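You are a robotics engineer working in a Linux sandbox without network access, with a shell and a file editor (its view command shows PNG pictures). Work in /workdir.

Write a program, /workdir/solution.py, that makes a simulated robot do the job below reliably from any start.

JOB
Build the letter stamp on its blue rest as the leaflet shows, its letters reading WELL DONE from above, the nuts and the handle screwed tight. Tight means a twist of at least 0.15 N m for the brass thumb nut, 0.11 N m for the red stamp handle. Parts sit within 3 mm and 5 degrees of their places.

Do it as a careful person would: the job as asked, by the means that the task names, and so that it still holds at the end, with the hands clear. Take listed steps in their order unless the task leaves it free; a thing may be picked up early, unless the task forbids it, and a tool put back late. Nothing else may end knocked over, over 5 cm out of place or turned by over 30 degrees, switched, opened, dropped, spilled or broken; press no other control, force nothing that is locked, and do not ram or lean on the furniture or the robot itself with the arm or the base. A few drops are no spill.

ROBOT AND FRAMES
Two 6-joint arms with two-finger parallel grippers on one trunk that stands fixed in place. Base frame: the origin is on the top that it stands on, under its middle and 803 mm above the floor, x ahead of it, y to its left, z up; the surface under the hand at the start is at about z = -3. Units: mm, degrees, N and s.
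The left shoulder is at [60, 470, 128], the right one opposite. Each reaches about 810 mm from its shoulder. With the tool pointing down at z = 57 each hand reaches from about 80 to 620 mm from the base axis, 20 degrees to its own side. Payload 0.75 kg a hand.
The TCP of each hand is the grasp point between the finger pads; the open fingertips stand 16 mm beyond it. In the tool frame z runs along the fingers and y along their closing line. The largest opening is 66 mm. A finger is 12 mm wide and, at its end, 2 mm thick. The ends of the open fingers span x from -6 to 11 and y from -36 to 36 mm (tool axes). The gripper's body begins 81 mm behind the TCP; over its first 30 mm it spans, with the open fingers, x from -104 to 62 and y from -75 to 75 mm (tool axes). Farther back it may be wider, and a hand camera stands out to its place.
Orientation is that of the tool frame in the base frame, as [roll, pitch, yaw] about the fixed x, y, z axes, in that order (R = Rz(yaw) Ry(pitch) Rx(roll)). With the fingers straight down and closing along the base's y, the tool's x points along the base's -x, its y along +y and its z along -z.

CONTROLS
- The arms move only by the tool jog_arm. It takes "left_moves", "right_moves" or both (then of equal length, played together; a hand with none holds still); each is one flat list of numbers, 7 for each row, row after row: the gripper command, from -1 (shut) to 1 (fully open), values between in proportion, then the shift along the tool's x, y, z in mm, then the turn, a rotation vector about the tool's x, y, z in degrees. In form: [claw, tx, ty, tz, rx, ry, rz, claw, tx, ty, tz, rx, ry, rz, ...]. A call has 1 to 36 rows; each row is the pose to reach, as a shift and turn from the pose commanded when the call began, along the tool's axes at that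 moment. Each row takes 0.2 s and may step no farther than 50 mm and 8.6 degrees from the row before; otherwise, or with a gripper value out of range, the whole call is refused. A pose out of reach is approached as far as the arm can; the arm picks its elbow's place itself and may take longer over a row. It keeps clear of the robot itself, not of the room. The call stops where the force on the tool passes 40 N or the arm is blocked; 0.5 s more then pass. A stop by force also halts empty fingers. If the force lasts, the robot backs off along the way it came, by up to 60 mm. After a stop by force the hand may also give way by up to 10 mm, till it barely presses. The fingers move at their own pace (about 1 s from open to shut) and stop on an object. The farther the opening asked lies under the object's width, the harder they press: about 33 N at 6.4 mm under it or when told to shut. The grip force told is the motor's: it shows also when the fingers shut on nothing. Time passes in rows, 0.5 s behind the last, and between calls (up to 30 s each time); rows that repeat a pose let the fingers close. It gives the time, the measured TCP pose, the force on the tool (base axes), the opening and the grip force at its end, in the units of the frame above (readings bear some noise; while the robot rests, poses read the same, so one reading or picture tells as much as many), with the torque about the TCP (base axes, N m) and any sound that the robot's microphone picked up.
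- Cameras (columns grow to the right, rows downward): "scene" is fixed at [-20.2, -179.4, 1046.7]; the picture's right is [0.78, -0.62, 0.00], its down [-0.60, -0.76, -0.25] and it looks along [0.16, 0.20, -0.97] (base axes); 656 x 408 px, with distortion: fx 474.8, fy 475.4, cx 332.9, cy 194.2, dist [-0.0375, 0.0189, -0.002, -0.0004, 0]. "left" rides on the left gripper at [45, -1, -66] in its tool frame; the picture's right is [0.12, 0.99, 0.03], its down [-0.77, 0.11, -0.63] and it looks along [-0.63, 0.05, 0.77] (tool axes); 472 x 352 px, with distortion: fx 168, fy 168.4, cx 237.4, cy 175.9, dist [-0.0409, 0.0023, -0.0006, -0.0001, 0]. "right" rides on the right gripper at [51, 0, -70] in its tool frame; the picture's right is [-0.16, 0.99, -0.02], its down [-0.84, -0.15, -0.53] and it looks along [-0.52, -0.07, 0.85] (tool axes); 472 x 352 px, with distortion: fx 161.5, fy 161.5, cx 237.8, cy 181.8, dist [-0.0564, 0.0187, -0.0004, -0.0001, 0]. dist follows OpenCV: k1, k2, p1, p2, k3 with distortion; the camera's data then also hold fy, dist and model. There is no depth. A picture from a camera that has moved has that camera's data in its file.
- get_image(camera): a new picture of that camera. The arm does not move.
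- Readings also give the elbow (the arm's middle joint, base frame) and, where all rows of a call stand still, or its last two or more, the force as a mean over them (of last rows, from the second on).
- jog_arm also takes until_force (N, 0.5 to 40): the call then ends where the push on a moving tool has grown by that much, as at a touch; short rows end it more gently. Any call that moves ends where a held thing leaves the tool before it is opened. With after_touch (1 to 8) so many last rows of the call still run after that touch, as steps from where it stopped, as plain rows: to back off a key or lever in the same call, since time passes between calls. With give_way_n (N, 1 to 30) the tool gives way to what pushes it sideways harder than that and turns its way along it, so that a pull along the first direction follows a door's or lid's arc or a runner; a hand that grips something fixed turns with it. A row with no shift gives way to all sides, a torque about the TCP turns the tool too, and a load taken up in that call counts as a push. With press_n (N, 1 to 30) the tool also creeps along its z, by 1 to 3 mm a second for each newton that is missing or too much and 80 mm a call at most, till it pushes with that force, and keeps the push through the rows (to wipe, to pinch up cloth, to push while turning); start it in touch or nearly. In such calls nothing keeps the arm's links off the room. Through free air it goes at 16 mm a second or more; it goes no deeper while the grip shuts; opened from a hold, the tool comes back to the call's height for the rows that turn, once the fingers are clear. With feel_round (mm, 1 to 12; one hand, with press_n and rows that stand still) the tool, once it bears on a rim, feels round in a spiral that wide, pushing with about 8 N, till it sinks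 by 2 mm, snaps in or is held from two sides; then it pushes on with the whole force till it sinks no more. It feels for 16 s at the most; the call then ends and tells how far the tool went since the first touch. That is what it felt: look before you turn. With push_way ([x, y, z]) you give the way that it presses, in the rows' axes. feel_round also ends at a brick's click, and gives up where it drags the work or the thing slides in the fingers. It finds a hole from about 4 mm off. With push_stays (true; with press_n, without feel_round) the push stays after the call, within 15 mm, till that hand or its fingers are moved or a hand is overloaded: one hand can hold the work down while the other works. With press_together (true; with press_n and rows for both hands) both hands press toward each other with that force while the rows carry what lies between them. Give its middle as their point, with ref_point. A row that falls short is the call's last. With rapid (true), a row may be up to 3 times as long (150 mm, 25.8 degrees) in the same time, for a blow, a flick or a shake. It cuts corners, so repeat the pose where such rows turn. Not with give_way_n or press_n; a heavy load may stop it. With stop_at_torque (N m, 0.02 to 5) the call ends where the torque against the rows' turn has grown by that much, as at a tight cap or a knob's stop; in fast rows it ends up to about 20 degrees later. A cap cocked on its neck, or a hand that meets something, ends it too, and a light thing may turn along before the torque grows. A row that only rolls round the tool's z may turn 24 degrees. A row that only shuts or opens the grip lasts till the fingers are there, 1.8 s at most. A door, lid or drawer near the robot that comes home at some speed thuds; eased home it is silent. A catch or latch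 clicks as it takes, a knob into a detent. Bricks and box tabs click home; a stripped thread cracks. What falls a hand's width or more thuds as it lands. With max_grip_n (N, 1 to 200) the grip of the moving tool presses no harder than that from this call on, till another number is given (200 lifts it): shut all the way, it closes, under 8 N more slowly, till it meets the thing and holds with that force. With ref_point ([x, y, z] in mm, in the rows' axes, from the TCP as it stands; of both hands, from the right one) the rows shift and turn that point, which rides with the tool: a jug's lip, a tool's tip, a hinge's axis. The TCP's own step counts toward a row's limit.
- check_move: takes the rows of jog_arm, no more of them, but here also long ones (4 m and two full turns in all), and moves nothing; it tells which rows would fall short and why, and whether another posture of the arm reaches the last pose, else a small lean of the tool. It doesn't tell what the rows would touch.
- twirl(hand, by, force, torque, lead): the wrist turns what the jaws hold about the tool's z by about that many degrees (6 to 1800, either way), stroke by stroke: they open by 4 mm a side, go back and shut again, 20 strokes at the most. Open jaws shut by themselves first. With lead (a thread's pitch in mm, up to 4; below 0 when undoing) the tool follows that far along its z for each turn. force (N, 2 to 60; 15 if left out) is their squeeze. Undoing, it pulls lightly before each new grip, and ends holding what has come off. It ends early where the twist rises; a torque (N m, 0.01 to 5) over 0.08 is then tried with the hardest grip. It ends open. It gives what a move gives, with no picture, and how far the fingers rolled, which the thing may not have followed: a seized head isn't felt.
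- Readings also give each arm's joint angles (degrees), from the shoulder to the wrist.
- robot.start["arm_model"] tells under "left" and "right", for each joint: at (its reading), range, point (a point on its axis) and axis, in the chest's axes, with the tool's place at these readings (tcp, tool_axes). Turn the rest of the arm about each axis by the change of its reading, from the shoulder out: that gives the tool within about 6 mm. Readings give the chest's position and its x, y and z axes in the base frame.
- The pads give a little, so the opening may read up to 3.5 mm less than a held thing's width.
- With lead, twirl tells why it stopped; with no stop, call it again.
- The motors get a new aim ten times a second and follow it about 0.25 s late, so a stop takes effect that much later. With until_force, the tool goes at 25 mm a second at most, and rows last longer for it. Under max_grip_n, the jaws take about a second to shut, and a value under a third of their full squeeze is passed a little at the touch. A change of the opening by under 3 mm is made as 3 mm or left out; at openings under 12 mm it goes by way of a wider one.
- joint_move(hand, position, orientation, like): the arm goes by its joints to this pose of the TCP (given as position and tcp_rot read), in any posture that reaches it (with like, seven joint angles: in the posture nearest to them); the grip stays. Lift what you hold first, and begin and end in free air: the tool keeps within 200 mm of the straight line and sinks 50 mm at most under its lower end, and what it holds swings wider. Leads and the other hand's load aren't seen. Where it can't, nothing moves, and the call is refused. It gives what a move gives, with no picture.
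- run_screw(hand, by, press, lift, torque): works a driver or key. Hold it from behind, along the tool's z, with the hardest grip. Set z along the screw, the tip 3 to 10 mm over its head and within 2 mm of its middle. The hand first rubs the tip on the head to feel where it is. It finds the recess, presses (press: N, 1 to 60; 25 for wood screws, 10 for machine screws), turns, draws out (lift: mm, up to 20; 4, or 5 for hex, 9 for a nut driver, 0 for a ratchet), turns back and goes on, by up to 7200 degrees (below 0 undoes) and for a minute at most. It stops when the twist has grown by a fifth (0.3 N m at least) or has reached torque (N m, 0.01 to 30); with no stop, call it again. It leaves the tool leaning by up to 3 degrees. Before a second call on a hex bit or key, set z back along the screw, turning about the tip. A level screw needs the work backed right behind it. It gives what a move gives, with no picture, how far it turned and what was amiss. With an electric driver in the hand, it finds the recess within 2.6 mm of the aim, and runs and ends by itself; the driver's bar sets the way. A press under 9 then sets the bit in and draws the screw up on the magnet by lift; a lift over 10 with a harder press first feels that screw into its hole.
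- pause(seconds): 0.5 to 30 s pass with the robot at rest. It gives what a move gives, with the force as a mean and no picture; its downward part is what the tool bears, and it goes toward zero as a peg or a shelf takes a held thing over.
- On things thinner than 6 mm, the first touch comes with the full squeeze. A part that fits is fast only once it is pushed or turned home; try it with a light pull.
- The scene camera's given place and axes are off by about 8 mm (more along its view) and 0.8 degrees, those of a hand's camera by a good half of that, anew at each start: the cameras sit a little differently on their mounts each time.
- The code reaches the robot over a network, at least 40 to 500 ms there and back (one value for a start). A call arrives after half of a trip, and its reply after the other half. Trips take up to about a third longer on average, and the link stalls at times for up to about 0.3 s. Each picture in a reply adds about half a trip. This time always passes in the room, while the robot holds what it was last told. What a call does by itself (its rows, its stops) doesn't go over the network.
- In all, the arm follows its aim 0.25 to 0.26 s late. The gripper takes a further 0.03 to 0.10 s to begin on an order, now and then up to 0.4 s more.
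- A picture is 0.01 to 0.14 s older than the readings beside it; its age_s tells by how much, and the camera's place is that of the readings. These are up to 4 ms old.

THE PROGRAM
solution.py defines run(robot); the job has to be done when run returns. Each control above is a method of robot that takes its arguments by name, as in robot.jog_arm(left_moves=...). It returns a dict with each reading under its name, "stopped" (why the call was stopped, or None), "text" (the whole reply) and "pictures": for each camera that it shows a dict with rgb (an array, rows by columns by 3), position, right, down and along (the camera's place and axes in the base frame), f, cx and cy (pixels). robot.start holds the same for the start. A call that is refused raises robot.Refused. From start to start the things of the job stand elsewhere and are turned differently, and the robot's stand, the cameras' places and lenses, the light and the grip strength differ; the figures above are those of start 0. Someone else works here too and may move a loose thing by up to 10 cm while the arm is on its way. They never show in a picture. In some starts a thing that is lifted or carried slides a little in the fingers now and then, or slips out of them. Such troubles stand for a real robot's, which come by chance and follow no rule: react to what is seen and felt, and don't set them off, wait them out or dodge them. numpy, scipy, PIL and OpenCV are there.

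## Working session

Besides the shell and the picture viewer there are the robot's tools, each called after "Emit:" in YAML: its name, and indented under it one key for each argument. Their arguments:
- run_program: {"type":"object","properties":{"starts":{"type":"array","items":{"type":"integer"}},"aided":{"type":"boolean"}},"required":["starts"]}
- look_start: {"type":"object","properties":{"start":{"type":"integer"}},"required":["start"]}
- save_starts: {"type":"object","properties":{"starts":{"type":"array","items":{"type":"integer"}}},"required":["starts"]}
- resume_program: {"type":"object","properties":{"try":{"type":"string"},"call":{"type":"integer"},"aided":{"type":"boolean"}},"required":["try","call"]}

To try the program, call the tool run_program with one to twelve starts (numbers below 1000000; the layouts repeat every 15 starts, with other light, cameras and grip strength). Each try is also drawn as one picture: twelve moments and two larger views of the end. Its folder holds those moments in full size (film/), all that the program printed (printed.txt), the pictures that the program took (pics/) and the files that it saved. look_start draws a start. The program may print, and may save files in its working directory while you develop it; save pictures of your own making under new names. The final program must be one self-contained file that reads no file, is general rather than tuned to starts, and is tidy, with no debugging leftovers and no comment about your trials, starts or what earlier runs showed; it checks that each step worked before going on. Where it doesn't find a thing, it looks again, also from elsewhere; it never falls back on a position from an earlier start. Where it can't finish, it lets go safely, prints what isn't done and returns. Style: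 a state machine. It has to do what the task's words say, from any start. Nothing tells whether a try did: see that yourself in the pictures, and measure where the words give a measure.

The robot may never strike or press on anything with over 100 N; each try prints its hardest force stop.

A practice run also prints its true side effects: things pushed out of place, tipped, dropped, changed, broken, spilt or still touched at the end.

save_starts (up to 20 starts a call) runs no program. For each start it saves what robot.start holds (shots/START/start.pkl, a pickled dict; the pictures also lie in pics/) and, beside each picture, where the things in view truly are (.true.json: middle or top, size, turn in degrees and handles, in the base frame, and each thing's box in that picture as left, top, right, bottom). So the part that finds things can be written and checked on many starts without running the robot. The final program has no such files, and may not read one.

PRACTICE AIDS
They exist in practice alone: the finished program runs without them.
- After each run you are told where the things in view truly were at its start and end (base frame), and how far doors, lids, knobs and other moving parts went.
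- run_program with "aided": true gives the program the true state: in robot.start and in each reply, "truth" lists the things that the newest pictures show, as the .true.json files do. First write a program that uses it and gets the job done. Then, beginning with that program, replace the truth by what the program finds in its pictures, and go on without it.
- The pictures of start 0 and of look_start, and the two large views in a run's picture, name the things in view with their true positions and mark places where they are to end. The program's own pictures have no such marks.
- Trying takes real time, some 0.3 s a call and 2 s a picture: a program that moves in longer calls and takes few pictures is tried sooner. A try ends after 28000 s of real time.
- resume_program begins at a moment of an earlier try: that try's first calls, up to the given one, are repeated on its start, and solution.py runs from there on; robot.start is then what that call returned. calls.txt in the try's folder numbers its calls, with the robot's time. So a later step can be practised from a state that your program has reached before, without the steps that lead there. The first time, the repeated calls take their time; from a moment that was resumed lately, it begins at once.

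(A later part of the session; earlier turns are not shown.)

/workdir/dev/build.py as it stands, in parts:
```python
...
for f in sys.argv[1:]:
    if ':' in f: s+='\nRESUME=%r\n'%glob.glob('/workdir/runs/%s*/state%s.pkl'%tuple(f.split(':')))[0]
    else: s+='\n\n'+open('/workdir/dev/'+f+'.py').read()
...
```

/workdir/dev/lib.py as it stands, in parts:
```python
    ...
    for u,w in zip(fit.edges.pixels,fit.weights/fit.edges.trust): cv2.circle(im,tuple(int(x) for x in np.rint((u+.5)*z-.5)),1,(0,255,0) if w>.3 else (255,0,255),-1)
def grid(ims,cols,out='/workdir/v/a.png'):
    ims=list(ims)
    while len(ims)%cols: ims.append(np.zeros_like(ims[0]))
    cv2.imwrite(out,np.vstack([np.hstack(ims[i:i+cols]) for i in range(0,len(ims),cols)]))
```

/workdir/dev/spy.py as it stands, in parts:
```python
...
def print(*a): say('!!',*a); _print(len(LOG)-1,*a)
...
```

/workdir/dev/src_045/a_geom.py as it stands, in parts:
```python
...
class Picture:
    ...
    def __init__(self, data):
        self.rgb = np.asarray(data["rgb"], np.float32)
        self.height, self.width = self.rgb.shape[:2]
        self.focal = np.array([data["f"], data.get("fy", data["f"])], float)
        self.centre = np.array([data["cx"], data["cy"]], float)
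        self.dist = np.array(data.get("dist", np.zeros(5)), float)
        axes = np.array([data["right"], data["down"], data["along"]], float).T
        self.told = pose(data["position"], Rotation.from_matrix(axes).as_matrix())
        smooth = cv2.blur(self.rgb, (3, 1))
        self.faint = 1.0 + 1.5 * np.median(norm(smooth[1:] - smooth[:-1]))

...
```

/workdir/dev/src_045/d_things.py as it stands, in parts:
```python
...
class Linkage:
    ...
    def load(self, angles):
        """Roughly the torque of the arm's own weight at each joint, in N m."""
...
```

Emit:
run_program:
  starts: [75,76,77,78,79,80,81,82,83,84]
  aided: false

```text
start 75: the program ran to its end; ended at 1238 s after 579 calls; force stops 0; side effects: none; picture: runs/045_start75/film.png
truly, at the start (base frame, mm): blue stamp rest middle [206.0, -38.0, 8.0], turned -110.0 degrees; white letter frame middle [72.0, -256.0, 33.0], turned 95.0 degrees; red letter block middle [139.0, 132.0, 18.0], turned 102.0 degrees; yellow letter block middle [78.0, 195.0, 18.0], turned 102.0 degrees; green letter block middle [124.0, 205.0, 18.0], turned 102.0 degrees; green letter block middle [116.0, 242.0, 18.0], turned 108.0 degrees; blue letter block middle [131.0, 168.0, 18.0], turned -75.0 degrees; orange letter block middle [93.0, 122.0, 18.0], turned 18.0 degrees; purple letter block middle [108.0, 279.0, 18.0], turned -168.0 degrees; yellow letter block middle [62.0, 269.0, 18.0], turned 102.0 degrees; brown back plate middle [150.0, -249.0, 22.0], turned 95.0 degrees; brass thumb nut middle [17.0, -215.0, 11.0], turned -69.0 degrees; brass thumb nut middle [17.0, -316.0, 11.0], turned 168.0 degrees; red stamp handle middle [17.0, -272.0, 26.0], turned 123.0 degrees; blank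 white sheet middle [296.0, 299.0, -2.0], its own corners [[213.0, 397.0, 0.0], [231.0, 188.0, 1.0], [379.0, 200.0, -2.0], [361.0, 410.0, -2.0]], 100% lying open; red ink pad lid middle [436.0, 342.0, 10.0], turned to -0.0 degrees (shut 0.0, open 178.0)
truly, at the end (base frame, mm): blue stamp rest middle [206.0, -40.0, 8.0], turned -111.0 degrees; white letter frame middle [206.0, -40.0, 31.0], turned 68.0 degrees; red letter block middle [231.0, -19.0, 21.0], turned -112.0 degrees; yellow letter block middle [180.0, -62.0, 21.0], turned -112.0 degrees; green letter block middle [217.0, -56.0, 21.0], turned -112.0 degrees; green letter block middle [209.0, -74.0, 21.0], turned -113.0 degrees; blue letter block middle [202.0, -8.0, 21.0], turned -112.0 degrees; orange letter block middle [195.0, -26.0, 21.0], turned 68.0 degrees; purple letter block middle [187.0, -44.0, 21.0], turned 68.0 degrees; yellow letter block middle [224.0, -37.0, 21.0], turned -112.0 degrees; brown back plate middle [205.0, -39.0, 41.0], turned 68.0 degrees; brass thumb nut middle [227.0, 12.0, 47.0], turned 178.0 degrees; brass thumb nut middle [185.0, -93.0, 48.0], turned -4.0 degrees; red stamp handle middle [205.0, -39.0, 62.0], turned 107.0 degrees; blank white sheet middle [296.0, 299.0, -2.0], its own corners [[213.0, 397.0, 0.0], [231.0, 188.0, 1.0], [379.0, 200.0, -2.0], [361.0, 410.0, -2.0]], 100% lying open; stamped sheet middle [336.0, -374.0, -2.0], its own corners [[237.0, -269.0, 0.0], [235.0, -482.0, -2.0], [440.0, -481.0, 1.0], [436.0, -266.0, -2.0]], 100% lying open
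truly, parts that move: red ink pad lid turns from 0 (shut) to 178 (open) degrees: -0 at the start, -0 to -0 on the way, -0 at the end
The stamp is built.

start 76: the program ran to its end; ended at 1196 s after 638 calls; force stops 0; side effects: none; picture: runs/045_start76/film.png
truly, at the start (base frame, mm): blue stamp rest middle [217.0, -26.0, 7.0], turned -96.0 degrees; white letter frame middle [77.0, -248.0, 33.0], turned 101.0 degrees; red letter block middle [88.0, 172.0, 18.0], turned 8.0 degrees; yellow letter block middle [85.0, 210.0, 18.0], turned 95.0 degrees; green letter block middle [37.0, 206.0, 18.0], turned 95.0 degrees; green letter block middle [82.0, 249.0, 18.0], turned -173.0 degrees; blue letter block middle [78.0, 288.0, 18.0], turned 95.0 degrees; orange letter block middle [30.0, 283.0, 18.0], turned 95.0 degrees; purple letter block middle [92.0, 133.0, 18.0], turned 179.0 degrees; yellow letter block middle [43.0, 129.0, 18.0], turned 178.0 degrees; brown back plate middle [156.0, -233.0, 22.0], turned 101.0 degrees; brass thumb nut middle [5.0, -203.0, 10.0], turned 5.0 degrees; brass thumb nut middle [27.0, -317.0, 10.0], turned 67.0 degrees; red stamp handle middle [21.0, -272.0, 25.0], turned 81.0 degrees; red ink pad lid middle [446.0, 346.0, 9.0], turned to -0.0 degrees (shut 0.0, open 178.0); blank white sheet middle [283.0, 326.0, -3.0], its own corners [[197.0, 421.0, -1.0], [222.0, 213.0, 0.0], [369.0, 231.0, -3.0], [344.0, 439.0, -3.0]], 100% lying open
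truly, at the end (base frame, mm): blue stamp rest middle [217.0, -26.0, 7.0], turned -96.0 degrees; white letter frame middle [217.0, -26.0, 31.0], turned 84.0 degrees; red letter block middle [236.0, 2.0, 20.0], turned -96.0 degrees; yellow letter block middle [234.0, -18.0, 21.0], turned -96.0 degrees; green letter block middle [229.0, -58.0, 21.0], turned -96.0 degrees; green letter block middle [232.0, -38.0, 21.0], turned -97.0 degrees; blue letter block middle [204.0, 6.0, 20.0], turned -96.0 degrees; orange letter block middle [201.0, -14.0, 21.0], turned 84.0 degrees; purple letter block middle [199.0, -34.0, 21.0], turned 84.0 degrees; yellow letter block middle [197.0, -54.0, 21.0], turned -97.0 degrees; brown back plate middle [216.0, -25.0, 41.0], turned 83.0 degrees; brass thumb nut middle [210.0, -84.0, 48.0], turned -72.0 degrees; brass thumb nut middle [223.0, 32.0, 48.0], turned 130.0 degrees; red stamp handle middle [216.0, -25.0, 63.0], turned -138.0 degrees; blank white sheet middle [283.0, 326.0, -3.0], its own corners [[197.0, 421.0, -1.0], [222.0, 213.0, 0.0], [369.0, 231.0, -3.0], [344.0, 439.0, -3.0]], 100% lying open; stamped sheet middle [347.0, -344.0, -3.0], its own corners [[244.0, -243.0, -1.0], [250.0, -456.0, -3.0], [454.0, -448.0, 0.0], [443.0, -233.0, -3.0]], 100% lying open
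truly, parts that move: red ink pad lid turns from 0 (shut) to 178 (open) degrees: -0 at the start, -0 to -0 on the way, -0 at the end
nut: stopped in row 23 (right hand): the held thing left the tool; the commanded pose is now the measured one
nut: row 14 steps farther than a row can; nothing moved
The stamp is built.

start 77: the program ran to its end; ended at 1164 s after 614 calls; force stops 0; side effects: none; picture: runs/045_start77/film.png
truly, at the start (base frame, mm): blue stamp rest middle [155.0, -11.0, 9.0], turned -80.0 degrees; white letter frame middle [108.0, -255.0, 33.0], turned 86.0 degrees; red letter block middle [132.0, 178.0, 19.0], turned -93.0 degrees; yellow letter block middle [82.0, 289.0, 19.0], turned 89.0 degrees; green letter block middle [86.0, 139.0, 19.0], turned -4.0 degrees; green letter block middle [131.0, 216.0, 19.0], turned -94.0 degrees; blue letter block middle [129.0, 291.0, 19.0], turned 92.0 degrees; orange letter block middle [130.0, 253.0, 19.0], turned -83.0 degrees; purple letter block middle [84.0, 214.0, 19.0], turned -87.0 degrees; yellow letter block middle [133.0, 141.0, 19.0], turned 179.0 degrees; brown back plate middle [194.0, -262.0, 23.0], turned 82.0 degrees; brass thumb nut middle [52.0, -195.0, 12.0], turned -77.0 degrees; brass thumb nut middle [46.0, -321.0, 12.0], turned 143.0 degrees; red stamp handle middle [48.0, -251.0, 26.0], turned 4.0 degrees; letter stamp leaflet middle [543.0, 44.0, 129.0], turned -80.0 degrees; red ink pad lid middle [417.0, 370.0, 11.0], turned to -0.0 degrees (shut 0.0, open 178.0)
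truly, at the end (base frame, mm): blue stamp rest middle [154.0, -13.0, 9.0], turned -81.0 degrees; white letter frame middle [154.0, -12.0, 32.0], turned 98.0 degrees; red letter block middle [166.0, 19.0, 21.0], turned -82.0 degrees; yellow letter block middle [168.0, -1.0, 22.0], turned -82.0 degrees; green letter block middle [174.0, -40.0, 22.0], turned -82.0 degrees; green letter block middle [171.0, -20.0, 22.0], turned -82.0 degrees; blue letter block middle [134.0, 14.0, 21.0], turned -82.0 degrees; orange letter block middle [136.0, -5.0, 22.0], turned -82.0 degrees; purple letter block middle [139.0, -25.0, 22.0], turned -82.0 degrees; yellow letter block middle [142.0, -44.0, 22.0], turned -82.0 degrees; brown back plate middle [153.0, -12.0, 42.0], turned 98.0 degrees; brass thumb nut middle [162.0, -68.0, 48.0], turned 36.0 degrees; brass thumb nut middle [146.0, 43.0, 48.0], turned -57.0 degrees; red stamp handle middle [153.0, -12.0, 63.0], turned 91.0 degrees; blank white sheet middle [273.0, 325.0, -2.0], its own corners [[187.0, 420.0, 1.0], [212.0, 212.0, 2.0], [359.0, 229.0, -2.0], [334.0, 438.0, -2.0]], 100% lying open; stamped sheet middle [336.0, -346.0, -2.0], its own corners [[233.0, -245.0, 1.0], [239.0, -457.0, -2.0], [443.0, -449.0, 2.0], [432.0, -235.0, -2.0]], 100% lying open
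truly, parts that move: red ink pad lid turns from 0 (shut) to 178 (open) degrees: -0 at the start, -0 to -0 on the way, -0 at the end
The stamp is built.

start 78: the program ran to its end; ended at 1224 s after 708 calls; force stops 0; side effects: none; picture: runs/045_start78/film.png
truly, at the start (base frame, mm): blue stamp rest middle [169.0, -11.0, 9.0], turned -92.0 degrees; white letter frame middle [104.0, -245.0, 35.0], turned 84.0 degrees; red letter block middle [123.0, 175.0, 20.0], turned 99.0 degrees; yellow letter block middle [59.0, 286.0, 20.0], turned -171.0 degrees; green letter block middle [128.0, 136.0, 20.0], turned 102.0 degrees; green letter block middle [118.0, 214.0, 20.0], turned -77.0 degrees; blue letter block middle [79.0, 130.0, 20.0], turned -85.0 degrees; orange letter block middle [113.0, 253.0, 20.0], turned -179.0 degrees; purple letter block middle [108.0, 292.0, 20.0], turned 8.0 degrees; yellow letter block middle [69.0, 208.0, 20.0], turned 1.0 degrees; brown back plate middle [182.0, -260.0, 24.0], turned 91.0 degrees; brass thumb nut middle [48.0, -183.0, 12.0], turned 116.0 degrees; brass thumb nut middle [37.0, -308.0, 12.0], turned 144.0 degrees; red stamp handle middle [17.0, -251.0, 27.0], turned 155.0 degrees; cream stamp middle [411.0, -510.0, 17.0], turned 53.0 degrees; cream stamp cap middle [411.0, -510.0, 3.0], turned 53.0 degrees
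truly, at the end (base frame, mm): blue stamp rest middle [168.0, -13.0, 9.0], turned -93.0 degrees; white letter frame middle [168.0, -13.0, 33.0], turned 87.0 degrees; red letter block middle [186.0, 17.0, 22.0], turned -93.0 degrees; yellow letter block middle [185.0, -4.0, 22.0], turned -94.0 degrees; green letter block middle [184.0, -24.0, 22.0], turned -93.0 degrees; green letter block middle [183.0, -45.0, 23.0], turned -93.0 degrees; blue letter block middle [153.0, 19.0, 22.0], turned -93.0 degrees; orange letter block middle [152.0, -2.0, 22.0], turned 88.0 degrees; purple letter block middle [151.0, -22.0, 22.0], turned -93.0 degrees; yellow letter block middle [149.0, -43.0, 23.0], turned -93.0 degrees; brown back plate middle [167.0, -12.0, 43.0], turned 87.0 degrees; brass thumb nut middle [171.0, 46.0, 50.0], turned 158.0 degrees; brass thumb nut middle [165.0, -72.0, 51.0], turned 177.0 degrees; red stamp handle middle [167.0, -12.0, 66.0], turned -53.0 degrees; blank white sheet middle [287.0, 328.0, -2.0], its own corners [[202.0, 424.0, 1.0], [226.0, 215.0, 2.0], [373.0, 232.0, -2.0], [349.0, 441.0, -2.0]], 100% lying open; stamped sheet middle [347.0, -343.0, -2.0], its own corners [[244.0, -241.0, 0.0], [249.0, -454.0, -2.0], [453.0, -447.0, 1.0], [444.0, -232.0, -2.0]], 100% lying open
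truly, parts that move: red ink pad lid turns from 0 (shut) to 178 (open) degrees: -0 at the start, -0 to -0 on the way, -0 at the end
frame: the rest is no longer where it stood
The stamp is built.

start 79: the program ran to its end; ended at 1166 s after 623 calls; force stops 0; side effects: none; picture: runs/045_start79/film.png
truly, at the start (base frame, mm): blue stamp rest middle [143.0, 28.0, 1.0], turned -103.0 degrees; white letter frame middle [89.0, -247.0, 26.0], turned 100.0 degrees; red letter block middle [84.0, 323.0, 11.0], turned -93.0 degrees; yellow letter block middle [40.0, 245.0, 11.0], turned 0.0 degrees; green letter block middle [92.0, 171.0, 11.0], turned -179.0 degrees; green letter block middle [86.0, 285.0, 11.0], turned 93.0 degrees; blue letter block middle [88.0, 247.0, 11.0], turned -3.0 degrees; orange letter block middle [37.0, 321.0, 11.0], turned -173.0 degrees; purple letter block middle [90.0, 209.0, 11.0], turned 96.0 degrees; yellow letter block middle [44.0, 169.0, 11.0], turned -85.0 degrees; brown back plate middle [183.0, -229.0, 16.0], turned -88.0 degrees; brass thumb nut middle [12.0, -223.0, 4.0], turned 142.0 degrees; brass thumb nut middle [32.0, -316.0, 4.0], turned -5.0 degrees; red stamp handle middle [34.0, -265.0, 19.0], turned -174.0 degrees; cream stamp middle [389.0, -520.0, 10.0], turned 104.0 degrees; cream stamp cap middle [389.0, -520.0, -4.0], turned 104.0 degrees
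truly, at the end (base frame, mm): blue stamp rest middle [143.0, 28.0, 1.0], turned -103.0 degrees; white letter frame middle [143.0, 28.0, 24.0], turned 77.0 degrees; red letter block middle [166.0, 53.0, 14.0], turned -103.0 degrees; yellow letter block middle [120.0, 2.0, 14.0], turned -105.0 degrees; green letter block middle [152.0, -5.0, 14.0], turned -104.0 degrees; green letter block middle [156.0, 14.0, 14.0], turned -103.0 degrees; blue letter block middle [134.0, 60.0, 14.0], turned -104.0 degrees; orange letter block middle [130.0, 41.0, 14.0], turned 77.0 degrees; purple letter block middle [125.0, 21.0, 14.0], turned 77.0 degrees; yellow letter block middle [161.0, 34.0, 14.0], turned -101.0 degrees; brown back plate middle [142.0, 29.0, 35.0], turned -104.0 degrees; brass thumb nut middle [130.0, -28.0, 41.0], turned 31.0 degrees; brass thumb nut middle [156.0, 83.0, 41.0], turned -58.0 degrees; red stamp handle middle [142.0, 29.0, 56.0], turned 74.0 degrees; blank white sheet middle [289.0, 328.0, -9.0], its own corners [[205.0, 426.0, -7.0], [225.0, 217.0, -6.0], [372.0, 231.0, -9.0], [352.0, 440.0, -9.0]], 100% lying open; stamped sheet middle [335.0, -344.0, -9.0], its own corners [[234.0, -240.0, -7.0], [235.0, -453.0, -9.0], [439.0, -450.0, -6.0], [434.0, -235.0, -9.0]], 100% lying open
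truly, parts that move: red ink pad lid turns from 0 (shut) to 178 (open) degrees: -0 at the start, -0 to -0 on the way, -0 at the end
The stamp is built.

start 80: the program ran to its end; ended at 1362 s after 627 calls; force stops 0; side effects: none; picture: runs/045_start80/film.png
truly, at the start (base frame, mm): blue stamp rest middle [157.0, -57.0, 8.0], turned -99.0 degrees; white letter frame middle [74.0, -257.0, 34.0], turned 90.0 degrees; red letter block middle [95.0, 230.0, 19.0], turned 89.0 degrees; yellow letter block middle [89.0, 110.0, 19.0], turned -9.0 degrees; green letter block middle [39.0, 113.0, 19.0], turned 87.0 degrees; green letter block middle [91.0, 150.0, 19.0], turned -88.0 degrees; blue letter block middle [43.0, 193.0, 19.0], turned -9.0 degrees; orange letter block middle [48.0, 273.0, 19.0], turned 175.0 degrees; purple letter block middle [93.0, 190.0, 19.0], turned 0.0 degrees; yellow letter block middle [98.0, 270.0, 19.0], turned 177.0 degrees; brown back plate middle [156.0, -267.0, 23.0], turned 100.0 degrees; brass thumb nut middle [-2.0, -199.0, 11.0], turned -157.0 degrees; brass thumb nut middle [-1.0, -319.0, 11.0], turned -112.0 degrees; red stamp handle middle [-2.0, -259.0, 27.0], turned -37.0 degrees; letter stamp leaflet middle [488.0, -52.0, 123.0], turned -84.0 degrees; red ink pad lid middle [436.0, 342.0, 8.0], turned to -0.0 degrees (shut 0.0, open 178.0)
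truly, at the end (base frame, mm): blue stamp rest middle [156.0, -72.0, 8.0], turned -101.0 degrees; white letter frame middle [155.0, -72.0, 32.0], turned 78.0 degrees; red letter block middle [178.0, -45.0, 21.0], turned -102.0 degrees; yellow letter block middle [133.0, -99.0, 22.0], turned -101.0 degrees; green letter block middle [170.0, -86.0, 22.0], turned -101.0 degrees; green letter block middle [166.0, -106.0, 22.0], turned -101.0 degrees; blue letter block middle [145.0, -38.0, 21.0], turned -102.0 degrees; orange letter block middle [141.0, -58.0, 22.0], turned -102.0 degrees; purple letter block middle [136.0, -79.0, 22.0], turned -101.0 degrees; yellow letter block middle [174.0, -65.0, 22.0], turned -101.0 degrees; brown back plate middle [155.0, -71.0, 43.0], turned 78.0 degrees; brass thumb nut middle [143.0, -131.0, 50.0], turned 0.0 degrees; brass thumb nut middle [168.0, -13.0, 50.0], turned 74.0 degrees; red stamp handle middle [155.0, -71.0, 66.0], turned 75.0 degrees; blank white sheet middle [308.0, 299.0, -3.0], its own corners [[228.0, 399.0, -1.0], [240.0, 190.0, 0.0], [387.0, 198.0, -3.0], [376.0, 408.0, -3.0]], 100% lying open; stamped sheet middle [327.0, -375.0, -3.0], its own corners [[231.0, -267.0, -1.0], [222.0, -479.0, -3.0], [427.0, -485.0, 0.0], [430.0, -270.0, -3.0]], 100% lying open
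truly, parts that move: red ink pad lid turns from 0 (shut) to 178 (open) degrees: -0 at the start, -0 to -0 on the way, -0 at the end
nut: stopped in row 20 (right hand): the held thing left the tool; the commanded pose is now the measured one
The stamp is built.

start 81: the program ran to its end; ended at 1262 s after 696 calls; force stops 0; side effects: none; picture: runs/045_start81/film.png
truly, at the start (base frame, mm): blue stamp rest middle [185.0, -26.0, 5.0], turned -104.0 degrees; white letter frame middle [86.0, -262.0, 29.0], turned 94.0 degrees; red letter block middle [83.0, 224.0, 15.0], turned -65.0 degrees; yellow letter block middle [112.0, 154.0, 15.0], turned 23.0 degrees; green letter block middle [54.0, 171.0, 15.0], turned 115.0 degrees; green letter block middle [26.0, 241.0, 15.0], turned 112.0 degrees; blue letter block middle [126.0, 120.0, 15.0], turned 117.0 degrees; orange letter block middle [98.0, 189.0, 15.0], turned 28.0 degrees; purple letter block middle [83.0, 102.0, 15.0], turned 118.0 degrees; yellow letter block middle [69.0, 258.0, 15.0], turned -63.0 degrees; brown back plate middle [163.0, -263.0, 19.0], turned -84.0 degrees; brass thumb nut middle [31.0, -216.0, 8.0], turned -120.0 degrees; brass thumb nut middle [37.0, -327.0, 8.0], turned 102.0 degrees; red stamp handle middle [30.0, -258.0, 22.0], turned -129.0 degrees; letter stamp leaflet middle [492.0, -29.0, 117.0], turned -93.0 degrees; red ink pad lid middle [467.0, 297.0, 5.0], turned to -0.0 degrees (shut 0.0, open 178.0)
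truly, at the end (base frame, mm): blue stamp rest middle [185.0, -27.0, 5.0], turned -105.0 degrees; white letter frame middle [184.0, -27.0, 28.0], turned 75.0 degrees; red letter block middle [207.0, -3.0, 18.0], turned -105.0 degrees; yellow letter block middle [161.0, -52.0, 18.0], turned -105.0 degrees; green letter block middle [197.0, -41.0, 18.0], turned -105.0 degrees; green letter block middle [192.0, -60.0, 18.0], turned -104.0 degrees; blue letter block middle [177.0, 5.0, 18.0], turned -105.0 degrees; orange letter block middle [172.0, -14.0, 18.0], turned 76.0 degrees; purple letter block middle [166.0, -32.0, 18.0], turned 75.0 degrees; yellow letter block middle [202.0, -22.0, 18.0], turned -105.0 degrees; brown back plate middle [184.0, -26.0, 38.0], turned -106.0 degrees; brass thumb nut middle [170.0, -81.0, 45.0], turned 150.0 degrees; brass thumb nut middle [199.0, 27.0, 44.0], turned -34.0 degrees; red stamp handle middle [184.0, -26.0, 59.0], turned -35.0 degrees; blank white sheet middle [280.0, 322.0, -5.0], its own corners [[198.0, 421.0, -3.0], [215.0, 212.0, -2.0], [362.0, 224.0, -6.0], [345.0, 433.0, -6.0]], 100% lying open; stamped sheet middle [316.0, -350.0, -5.0], its own corners [[217.0, -245.0, -3.0], [215.0, -457.0, -6.0], [419.0, -458.0, -2.0], [417.0, -243.0, -6.0]], 100% lying open
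truly, parts that move: red ink pad lid turns from 0 (shut) to 178 (open) degrees: -0 at the start, -0 to -0 on the way, -0 at the end
The stamp is built.

start 82: the program ran to its end; ended at 1267 s after 639 calls; force stops 0; side effects: none; picture: runs/045_start82/film.png
truly, at the start (base frame, mm): blue stamp rest middle [198.0, 14.0, 2.0], turned -101.0 degrees; white letter frame middle [60.0, -261.0, 27.0], turned 88.0 degrees; red letter block middle [137.0, 302.0, 13.0], turned -176.0 degrees; yellow letter block middle [88.0, 229.0, 13.0], turned -6.0 degrees; green letter block middle [85.0, 155.0, 13.0], turned -177.0 degrees; green letter block middle [91.0, 303.0, 13.0], turned -92.0 degrees; blue letter block middle [134.0, 227.0, 13.0], turned 174.0 degrees; orange letter block middle [133.0, 190.0, 13.0], turned -2.0 degrees; purple letter block middle [131.0, 153.0, 13.0], turned -94.0 degrees; yellow letter block middle [136.0, 264.0, 13.0], turned -178.0 degrees; brown back plate middle [140.0, -258.0, 17.0], turned 84.0 degrees; brass thumb nut middle [10.0, -188.0, 6.0], turned 36.0 degrees; brass thumb nut middle [6.0, -286.0, 6.0], turned 53.0 degrees; red stamp handle middle [4.0, -244.0, 20.0], turned 74.0 degrees; cream stamp middle [416.0, -525.0, 11.0], turned 34.0 degrees; cream stamp cap middle [416.0, -525.0, -3.0], turned 34.0 degrees
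truly, at the end (base frame, mm): blue stamp rest middle [198.0, 13.0, 2.0], turned -101.0 degrees; white letter frame middle [198.0, 13.0, 25.0], turned 78.0 degrees; red letter block middle [220.0, 38.0, 15.0], turned -102.0 degrees; yellow letter block middle [177.0, -13.0, 15.0], turned -102.0 degrees; green letter block middle [212.0, 0.0, 15.0], turned -102.0 degrees; green letter block middle [208.0, -19.0, 15.0], turned -102.0 degrees; blue letter block middle [189.0, 44.0, 15.0], turned -102.0 degrees; orange letter block middle [185.0, 25.0, 15.0], turned -102.0 degrees; purple letter block middle [181.0, 6.0, 15.0], turned -102.0 degrees; yellow letter block middle [216.0, 19.0, 15.0], turned -102.0 degrees; brown back plate middle [197.0, 14.0, 35.0], turned 78.0 degrees; brass thumb nut middle [187.0, -42.0, 42.0], turned -95.0 degrees; brass thumb nut middle [209.0, 68.0, 41.0], turned -29.0 degrees; red stamp handle middle [197.0, 14.0, 56.0], turned 26.0 degrees; blank white sheet middle [313.0, 338.0, -8.0], its own corners [[237.0, 441.0, -5.0], [242.0, 231.0, -4.0], [390.0, 235.0, -8.0], [384.0, 445.0, -8.0]], 100% lying open; stamped sheet middle [315.0, -336.0, -8.0], its own corners [[221.0, -225.0, -5.0], [208.0, -437.0, -8.0], [412.0, -448.0, -4.0], [421.0, -234.0, -8.0]], 100% lying open
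The stamp is built.

start 83: the program crashed; ended at 2215 s after 1204 calls; force stops 0; side effects: word nut is still touched; picture: runs/045_start83/film.png
truly, at the start (base frame, mm): blue stamp rest middle [190.0, 16.0, 4.0], turned -70.0 degrees; white letter frame middle [69.0, -238.0, 28.0], turned 105.0 degrees; red letter block middle [16.0, 183.0, 14.0], turned 85.0 degrees; yellow letter block middle [75.0, 327.0, 14.0], turned -6.0 degrees; green letter block middle [72.0, 290.0, 14.0], turned 177.0 degrees; green letter block middle [62.0, 179.0, 14.0], turned -10.0 degrees; blue letter block middle [69.0, 253.0, 14.0], turned 85.0 degrees; orange letter block middle [65.0, 216.0, 14.0], turned -179.0 degrees; purple letter block middle [29.0, 331.0, 14.0], turned -2.0 degrees; yellow letter block middle [23.0, 257.0, 14.0], turned -9.0 degrees; brown back plate middle [141.0, -213.0, 18.0], turned 107.0 degrees; brass thumb nut middle [-3.0, -200.0, 7.0], turned 52.0 degrees; brass thumb nut middle [36.0, -317.0, 7.0], turned -167.0 degrees; red stamp handle middle [12.0, -254.0, 21.0], turned -16.0 degrees; pink stamp middle [398.0, -571.0, 13.0], turned -69.0 degrees; cream stamp middle [367.0, -576.0, 13.0], turned 117.0 degrees
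truly, at the end (base frame, mm): blue stamp rest middle [189.0, 14.0, 4.0], turned -71.0 degrees; white letter frame middle [274.0, -338.0, 67.0], turned 49.0 degrees; brown back plate middle [266.0, -337.0, 72.0], turned 48.0 degrees; brass thumb nut middle [237.0, -365.0, 32.0], turned 91.0 degrees; brass thumb nut middle [283.0, -313.0, 118.0], turned -81.0 degrees; red stamp handle middle [12.0, -254.0, 21.0], turned -16.0 degrees; stamped sheet middle [316.0, -332.0, -6.0], its own corners [[218.0, -226.0, -4.0], [213.0, -438.0, -6.0], [418.0, -440.0, -3.0], [417.0, -225.0, -6.0]], 100% lying open; stamp parts board middle [83.0, -234.0, 2.0], turned -75.0 degrees; violet ink pad lid middle [282.0, -587.0, 6.0], turned to -0.0 degrees (shut 0.0, open 178.0); cream stamp middle [367.0, -576.0, 13.0], turned 117.0 degrees; violet ink pad middle [282.0, -588.0, -1.0], turned -111.0 degrees; cream stamp cap middle [367.0, -576.0, -1.0], turned 117.0 degrees; pink stamp middle [398.0, -571.0, 13.0], turned -69.0 degrees; pink stamp cap middle [398.0, -571.0, -1.0], turned -69.0 degrees; teal stamp middle [389.0, -603.0, 13.0], turned 81.0 degrees; teal stamp cap middle [389.0, -603.0, -1.0], turned 81.0 degrees
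truly, parts that move: red ink pad lid turns from 0 (shut) to 178 (open) degrees: -0 at the start, -0 to -0 on the way, -0 at the end; violet ink pad lid turns from 0 (shut) to 178 (open) degrees: -0 at the start, -0 to -0 on the way, -0 at the end
nut: stopped in row 2 (right hand): the held thing left the tool; the commanded pose is now the measured one
nut: it is not on its thread
nut: the rest is no longer where it stood
nut: the rest is nowhere to be seen
nut: the rest is nowhere to be seen
nut: the rest is nowhere to be seen
nut: the rest is nowhere to be seen
nut: the rest is nowhere to be seen
Traceback (most recent call last):
  File "solution.py", line 1888, in run
    job.run(job.get_bearings)
    ~~~~~~~^^^^^^^^^^^^^^^^^^
  File "solution.py", line 1439, in run
    state = state()
  File "solution.py", line 1878, in give_up
    self.set_down()
    ~~~~~~~~~~~~~^^
  File "solution.py", line 1608, in set_down
    keeps = part.large or tilt_of(held) > FALLEN or hand.reaches_down_to(part.target())
                                                                         ~~~~~~~~~~~^^
  File "solution.py", line 1110, in target
    return self.base.point(*self.home)
           ~~~~~~~~~~~~~~~^^^^^^^^^^^^
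  File "solution.py", line 1107, in point
    return self.pose() @ pose(np.multiply((x, y, z), self.scale()))
           ~~~~~~~~~^^
  File "solution.py", line 1103, in pose
    return self.carrier.pose() @ pose(self.seat * self.scale()) @ self.offset @ nudge(self.belief[self])
           ~~~~~~~~~~~~~~~~~^^
  File "solution.py", line 1103, in pose
    return self.carrier.pose() @ pose(self.seat * self.scale()) @ self.offset @ nudge(self.belief[self])
           ^^^^^^^^^^^^^^^^^
AttributeError: 'NoneType' object has no attribute 'pose'

start 84: the program ran to its end; ended at 1047 s after 593 calls; force stops 0; side effects: none; picture: runs/045_start84/film.png
truly, at the start (base frame, mm): blue stamp rest middle [170.0, -49.0, 10.0], turned -92.0 degrees; white letter frame middle [82.0, -245.0, 35.0], turned 80.0 degrees; red letter block middle [161.0, 95.0, 20.0], turned 178.0 degrees; yellow letter block middle [111.0, 248.0, 20.0], turned 91.0 degrees; green letter block middle [159.0, 248.0, 20.0], turned 91.0 degrees; green letter block middle [160.0, 171.0, 20.0], turned -94.0 degrees; blue letter block middle [112.0, 171.0, 20.0], turned 84.0 degrees; orange letter block middle [160.0, 210.0, 20.0], turned -175.0 degrees; purple letter block middle [113.0, 94.0, 20.0], turned 91.0 degrees; yellow letter block middle [161.0, 133.0, 20.0], turned 6.0 degrees; brown back plate middle [168.0, -261.0, 25.0], turned 78.0 degrees; brass thumb nut middle [20.0, -173.0, 13.0], turned 138.0 degrees; brass thumb nut middle [-5.0, -286.0, 13.0], turned -5.0 degrees; red stamp handle middle [8.0, -229.0, 28.0], turned -96.0 degrees; letter stamp leaflet middle [542.0, 33.0, 122.0], turned -97.0 degrees; blank white sheet middle [306.0, 307.0, -1.0], its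 own corners [[230.0, 411.0, 2.0], [234.0, 201.0, 3.0], [382.0, 203.0, -1.0], [378.0, 413.0, -1.0]], 100% lying open
truly, at the end (base frame, mm): blue stamp rest middle [170.0, -48.0, 10.0], turned -92.0 degrees; white letter frame middle [170.0, -48.0, 33.0], turned 88.0 degrees; red letter block middle [188.0, -19.0, 23.0], turned -92.0 degrees; yellow letter block middle [187.0, -39.0, 23.0], turned -92.0 degrees; green letter block middle [186.0, -59.0, 23.0], turned -92.0 degrees; green letter block middle [185.0, -79.0, 23.0], turned -92.0 degrees; blue letter block middle [155.0, -18.0, 23.0], turned -93.0 degrees; orange letter block middle [154.0, -37.0, 23.0], turned 88.0 degrees; purple letter block middle [154.0, -58.0, 23.0], turned 88.0 degrees; yellow letter block middle [153.0, -78.0, 23.0], turned -92.0 degrees; brown back plate middle [169.0, -47.0, 44.0], turned 88.0 degrees; brass thumb nut middle [168.0, -106.0, 51.0], turned -10.0 degrees; brass thumb nut middle [173.0, 9.0, 50.0], turned -158.0 degrees; red stamp handle middle [169.0, -47.0, 65.0], turned 167.0 degrees; blank white sheet middle [306.0, 307.0, -1.0], its own corners [[230.0, 411.0, 2.0], [234.0, 201.0, 3.0], [382.0, 203.0, -1.0], [378.0, 413.0, -1.0]], 100% lying open; stamped sheet middle [299.0, -366.0, -1.0], its own corners [[207.0, -255.0, 2.0], [191.0, -467.0, -1.0], [395.0, -480.0, 3.0], [407.0, -266.0, -1.0]], 100% lying open
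truly, parts that move: red ink pad lid turns from 0 (shut) to 178 (open) degrees: -0 at the start, -0 to -0 on the way, -0 at the end
The stamp is built.
```

```bash
cd /workdir && ls runs/045_start83 runs/045_start83/pics | head -12; for s in 76 80 83; do echo == $s; grep -n -B7 -A3 "left the tool" runs/045_start$s/calls.txt | cut -c1-210; done; head -c 600 runs/045_start83/calls.txt
```

```text
runs/045_start83:
calls.txt
film
film.png
pics
printed.txt
solution.py

runs/045_start83/pics:
000_left.json
000_left.png
000_right.json
== 76
== 80
== 83
1 3.3 s jog_arm
2 6.4 s jog_arm
3 10.3 s jog_arm
4 10.4 s get_image
5 15.6 s jog_arm
6 15.8 s get_image
7 20.9 s jog_arm
8 21.1 s get_image
9 23.8 s jog_arm
10 23.9 s get_image
11 27.6 s jog_arm
12 27.7 s get_image
13 34.2 s jog_arm
14 34.4 s get_image
15 39.6 s jog_arm
16 43.4 s jog_arm
17 43.5 s get_image
18 46.4 s jog_arm
19 46.5 s get_image
20 50.0 s jog_arm
21 50.1 s get_image
22 56.4 s jog_arm
23 56.6 s get_image
24 61.9 s jog_arm
25 65.0 s jog_arm
26 65.1 s get_image
27 67.7 s jog_arm
28 67.8 s get_image
29 70.5 s jog_arm
30 70.6 s get_image
31 73.0 s jog_arm
32 73.1 s get_image
33 75.7
```

View /workdir/runs/045_start83/film.png

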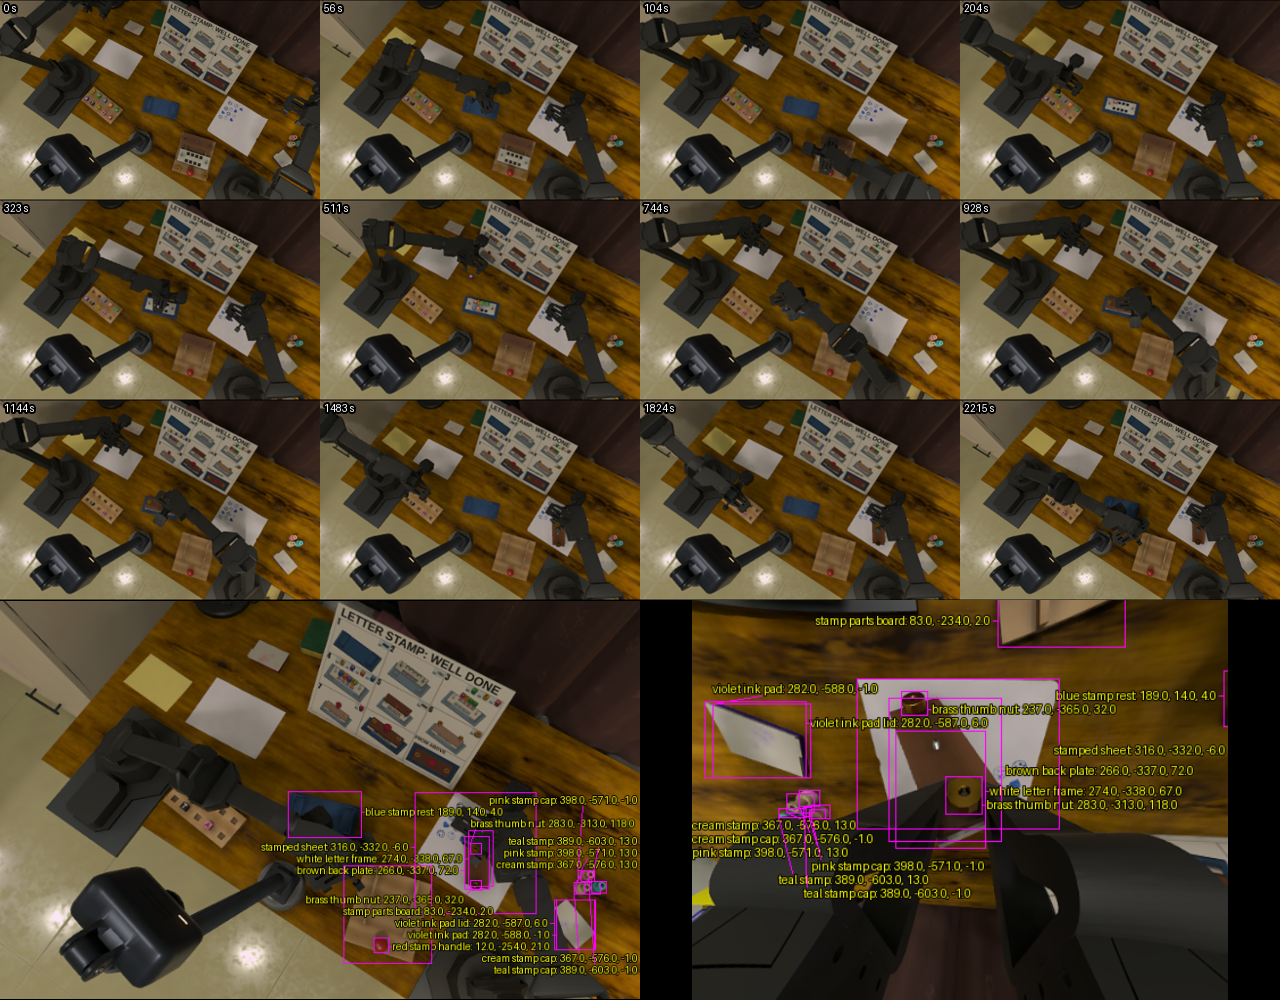

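```bash
cd /workdir && ls runs/045_start83/pics | grep png | sed -n '1,8p;150,156p' | tr '\n' ' '; cat runs/045_start83/pics/$(ls runs/045_start83/pics | grep json | sed -n 150p); echo; cat > dev/pp.py <<'E'
# pp.py run from to [half zoom cols]: the program's own pictures, cropped round the fingers
import sys,glob,json,cv2,numpy as np
d=glob.glob('/workdir/runs/%s*'%sys.argv[1])[0]; F=sorted(glob.glob(d+'/pics/*.png'),key=lambda f:int(f.split('/')[-1].split('_')[0]))
F=[f for f in F if not f.split('/')[-1].startswith('000')]
calls=[l.split() for l in open(d+'/calls.txt') if 'get_image' in l]
a,b=int(sys.argv[2]),int(sys.argv[3]); ims=[]
for f,c in zip(F,calls):
    if a<=int(c[0])<=b:
        p=json.load(open(f[:-3]+'json'))
        if len(sys.argv)<5: print(c[0],c[1],f.split('_')[-1][0],np.round(p['position']),end=' | '); continue
        h,z,cols=int(sys.argv[4]),float(sys.argv[5]),int(sys.argv[6]); im=cv2.imread(f)[max(150-h,0):150+h,235-h:235+h].astype(float)
        im=cv2.resize((255*np.clip(im/np.percentile(im,99),0,1)**.75).astype(np.uint8),None,fx=z,fy=z,interpolation=cv2.INTER_CUBIC); cv2.putText(im,c[0]+' z%d'%p['position'][2],(3,13),0,.45,(255,255,255),1); ims.append(im)
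if ims:
    while len(ims)%cols: ims.append(0*ims[0])
    cv2.imwrite('/workdir/v/a.png',np.vstack([np.hstack(ims[i:i+cols]) for i in range(0,len(ims),cols)]))
print(len(F),len(calls))
E
python dev/pp.py 045_start83 380 660
```

```text
000_left.png 000_right.png 000_scene.png 005_right.png 008_right.png 011_right.png 013_right.png 016_right.png 1220_left.png 1222_left.png 1224_left.png 1226_left.png 1228_left.png 1230_left.png 1233_left.png {"position": [-15.6, -85.4, 204.0], "right": [0.0546, 0.998, 0.0311], "down": [0.842, -0.0627, 0.5359], "along": [0.5368, -0.003, -0.8438], "f": 147.3, "cx": 236.5, "cy": 172.7, "fy": 147.4, "dist": [-0.0697, 0.0118, 0.0014, 0.0012, 0], "model": "radial", "age_s": 0.033}
387 758.8 r [208. 104. 125.] | 395 774.3 r [206.  99. 126.] | 404 796.4 r [207. 103. 124.] | 412 819.2 r [205.  98. 124.] | 420 842.4 r [205.  99. 124.] | 426 850.2 r [203. 100. 125.] | 443 869.9 r [208. 110. 124.] | 456 886.1 r [207. 104. 124.] | 467 899.4 r [212.  74. 171.] | 470 909.2 r [  -0. -247.  117.] | 472 912.2 r [  -1. -248.   90.] | 476 923.8 r [247.  -9. 168.] | 478 926.4 r [248. -13. 140.] | 483 932.8 r [248. -12. 132.] | 486 945.6 r [218.  10. 132.] | 490 951.7 r [248. -11. 132.] | 498 967.1 r [248. -11. 131.] | 506 982.9 r [248. -11. 129.] | 514 998.9 r [248. -11. 128.] | 522 1014.1 r [247. -10. 127.] | 530 1029.3 r [249. -11. 128.] | 538 1052.1 r [248. -11. 126.] | 545 1067.1 r [249.  -6. 126.] | 564 1090.0 r [244.  -8. 124.] | 582 1111.4 r [249. -13. 126.] | 600 1133.0 r [242.  -7. 127.] | 613 1148.4 r [241.  -4. 125.] | 624 1162.2 r [248. -26. 170.] | 627 1168.3 r [204. 100. 144.] | 640 1184.5 r [208. 101. 121.] | 654 1201.2 r [206. 103. 127.] | 433 433
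```

```bash
cd /workdir && python dev/pp.py 045_start83 620 715;  python dev/pp.py 045_start83 624 700 100 1.5 4; sed -n 628,700p runs/045_start83/calls.txt | awk '{printf "%s:%s%s ", $1, $2, ($4=="get_image"?"P":"")}'
```

```text
624 1162.2 r [248. -26. 170.] | 627 1168.3 r [204. 100. 144.] | 640 1184.5 r [208. 101. 121.] | 654 1201.2 r [206. 103. 127.] | 674 1231.3 r [204.  99. 143.] | 679 1248.2 r [155. 100. 207.] | 681 1250.7 r [163.  87. 163.] | 683 1254.3 r [146.  62. 162.] | 684 1254.6 r [146.  62. 162.] | 685 1254.9 r [146.  62. 162.] | 687 1260.8 r [162.  16. 160.] | 690 1265.9 r [164.  15. 134.] | 695 1279.4 r [215. 100. 162.] | 699 1295.3 l [150.  20. 201.] | 701 1297.6 l [128.   3. 202.] | 703 1300.2 l [179.   4. 202.] | 705 1303.2 l [ 87.   4. 203.] | 707 1306.5 l [242.   5. 202.] | 709 1310.5 l [144. 231. 203.] | 711 1313.5 l [230. 232. 202.] | 713 1317.0 l [ 59. 232. 204.] | 715 1319.8 l [ 20. 271. 189.] | 433 433
433 433
628:1170.9 629:1172.1 630:1173.8 631:1174.9 632:1176.0 633:1177.0 634:1178.1 635:1179.1 636:1180.2 637:1181.5 638:1183.0 639:1184.3 640:1184.5P 641:1186.3 642:1187.5 643:1189.2 644:1190.3 645:1191.3 646:1192.4 647:1193.6 648:1194.7 649:1195.7 650:1196.8 651:1198.0 652:1199.8 653:1201.1 654:1201.2P 655:1203.0 656:1204.3 657:1206.0 658:1207.0 659:1208.1 660:1209.2 661:1210.2 662:1211.3 663:1212.5 664:1213.5 665:1214.6 666:1215.7 667:1216.8 668:1217.8 669:1219.5 670:1221.6 671:1224.1 672:1225.2 673:1231.1 674:1231.3P 675:1232.8 676:1235.2 677:1242.1 678:1248.0 679:1248.2P 680:1250.6 681:1250.7P 682:1254.2 683:1254.3P 684:1254.6P 685:1254.9P 686:1260.7 687:1260.8P 688:1262.6 689:1265.7 690:1265.9P 691:1267.5 692:1269.5 693:1277.5 694:1279.2 695:1279.4P 696:1287.3 697:1291.4 698:1295.1 699:1295.3P 700:1297.5 
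```

View /workdir/v/a.png

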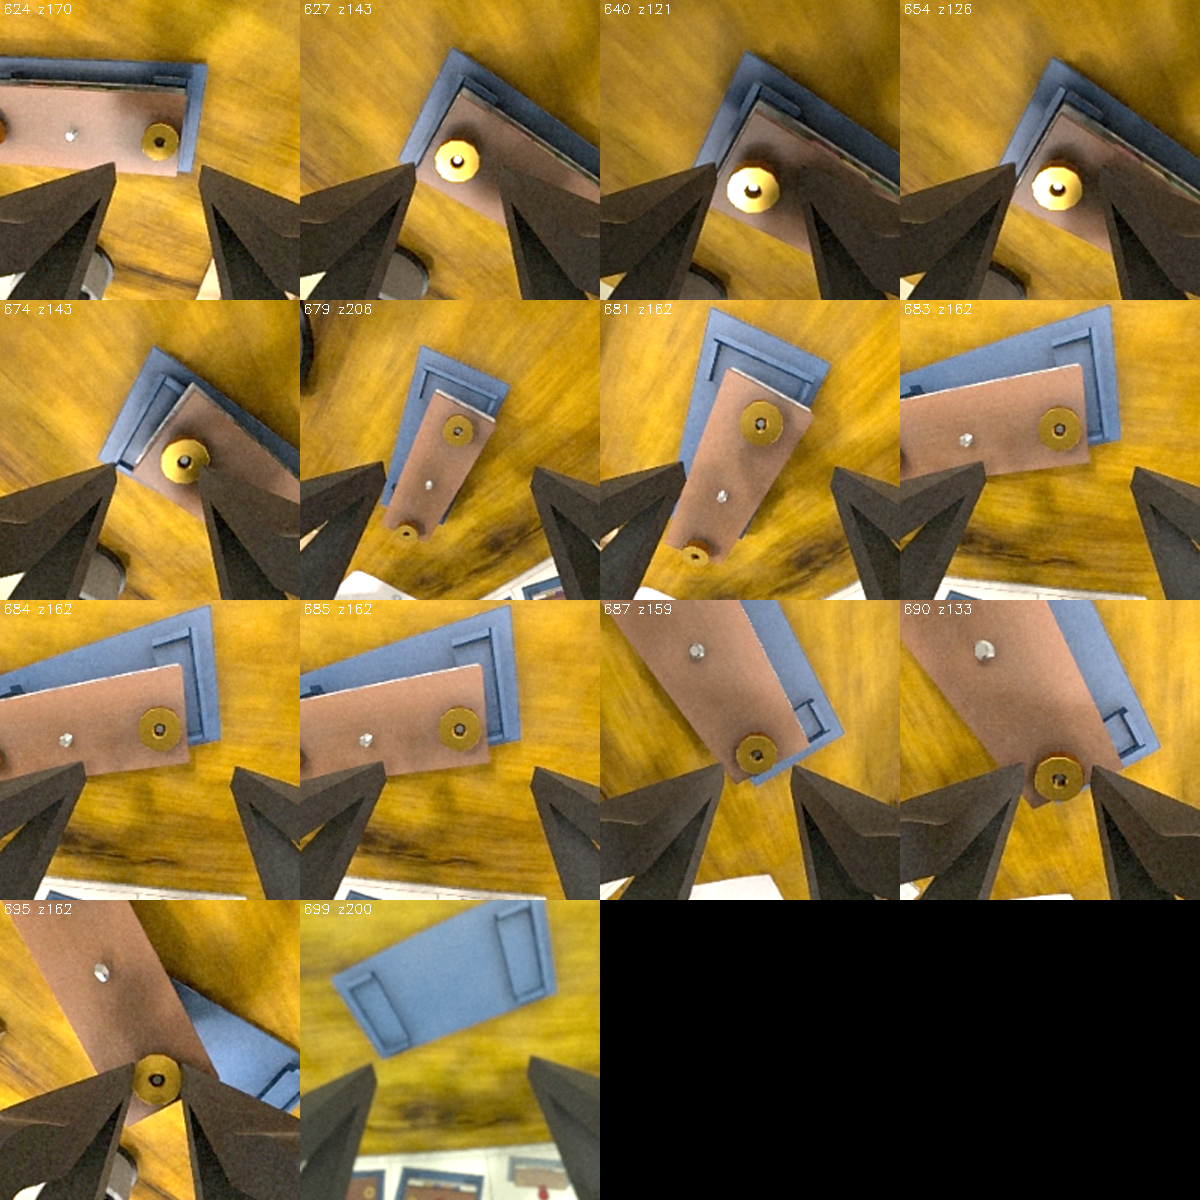

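```bash
cd /workdir && python dev/pp.py 045_start76 290 540; echo;  python dev/pp.py 045_start80 290 540
```

```text
291 540.2 r [206. -77. 118.] | 294 543.7 r [207. -77. 163.] | 296 550.7 r [  32. -370.  121.] | 298 553.5 r [  31. -370.   92.] | 305 572.5 r [ 136. -105.  197.] | 307 575.3 r [137. -22. 200.] | 309 577.7 r [ 97. -22. 199.] | 311 580.7 r [179. -79. 165.] | 313 584.9 r [186. -23. 200.] | 315 588.2 r [ 93.  56. 164.] | 317 593.8 r [251. -23. 200.] | 319 597.5 r [ 153. -251.  199.] | 321 600.5 r [ 225. -167.  165.] | 323 606.1 r [ 250. -186.  164.] | 324 606.3 r [ 250. -186.  164.] | 326 611.6 r [ 227. -177.  103.] | 329 616.7 r [ 225. -176.   83.] | 331 618.3 r [ 225. -177.   87.] | 340 644.3 r [ 306. -107.  201.] | 342 646.6 r [ 308. -108.  165.] | 344 649.9 r [ 287. -132.  166.] | 345 650.1 r [ 287. -132.  166.] | 347 655.7 r [ 286. -172.  117.] | 350 661.0 r [ 288. -174.   89.] | 355 675.0 r [268.  50. 168.] | 357 677.3 r [268.  52. 143.] | 362 683.5 r [268.  51. 136.] | 365 694.5 r [246.  68. 136.] | 369 700.6 r [271.  47. 136.] | 378 716.7 r [272.  47. 129.] | 386 731.8 r [271.  48. 131.] | 394 747.2 r [270.  46. 129.] | 402 761.9 r [270.  48. 129.] | 410 776.4 r [271.  46. 126.] | 418 795.6 r [272.  47. 129.] | 426 814.5 r [272.  48. 129.] | 433 828.9 r [271.  54. 127.] | 444 842.2 r [274.  28. 172.] | 446 848.8 r [  13. -258.  119.] | 449 852.4 r [  12. -256.   93.] | 453 863.9 r [256. -66. 169.] | 455 866.2 r [255. -67. 142.] | 458 870.2 r [257. -67. 134.] | 461 880.9 r [235. -48. 133.] | 466 887.5 r [257. -66. 133.] | 475 903.1 r [257. -68. 132.] | 484 918.5 r [258. -69. 131.] | 493 934.1 r [257. -68. 131.] | 502 949.7 r [257. -68. 130.] | 511 974.3 r [257. -69. 129.] | 520 999.5 r [258. -69. 127.] | 527 1010.7 r [254. -66. 128.] | 186 186

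291 638.6 r [ 145. -105.  148.] | 294 643.1 r [ 145. -105.  139.] | 296 646.2 r [ 146. -105.  126.] | 299 650.3 r [ 145. -104.  170.] | 301 657.3 r [  14. -363.  123.] | 303 660.7 r [  13. -364.   96.] | 307 673.0 r [195.  38. 176.] | 309 675.8 r [198.  39. 150.] | 312 680.6 r [197.  38. 143.] | 315 694.6 r [167.  51. 144.] | 319 701.6 r [199.  37. 142.] | 327 718.9 r [199.  38. 140.] | 335 735.6 r [200.  38. 140.] | 343 753.3 r [198.  36. 139.] | 352 771.6 r [198.  36. 137.] | 361 790.2 r [198.  40. 136.] | 370 812.9 r [198.  37. 135.] | 378 834.3 r [198.  36. 135.] | 388 875.5 r [197.  37. 152.] | 394 886.6 r [196.  28. 135.] | 403 899.9 r [206.  16. 180.] | 406 910.5 r [   3. -246.  123.] | 408 914.0 r [   4. -246.   96.] | 412 926.2 r [176. -91. 178.] | 414 929.0 r [176. -92. 151.] | 419 936.6 r [176. -94. 143.] | 422 951.5 r [146. -80. 143.] | 426 958.5 r [177. -94. 142.] | 434 975.8 r [177. -94. 140.] | 442 994.1 r [178. -94. 140.] | 450 1011.2 r [178. -92. 139.] | 458 1028.5 r [177. -94. 137.] | 466 1048.3 r [178. -93. 136.] | 474 1075.0 r [177. -93. 136.] | 480 1086.8 r [175. -89. 136.] | 498 1111.4 r [176. -92. 137.] | 514 1133.3 r [177. -91. 135.] | 531 1156.3 r [179. -94. 136.] | 172 172
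```

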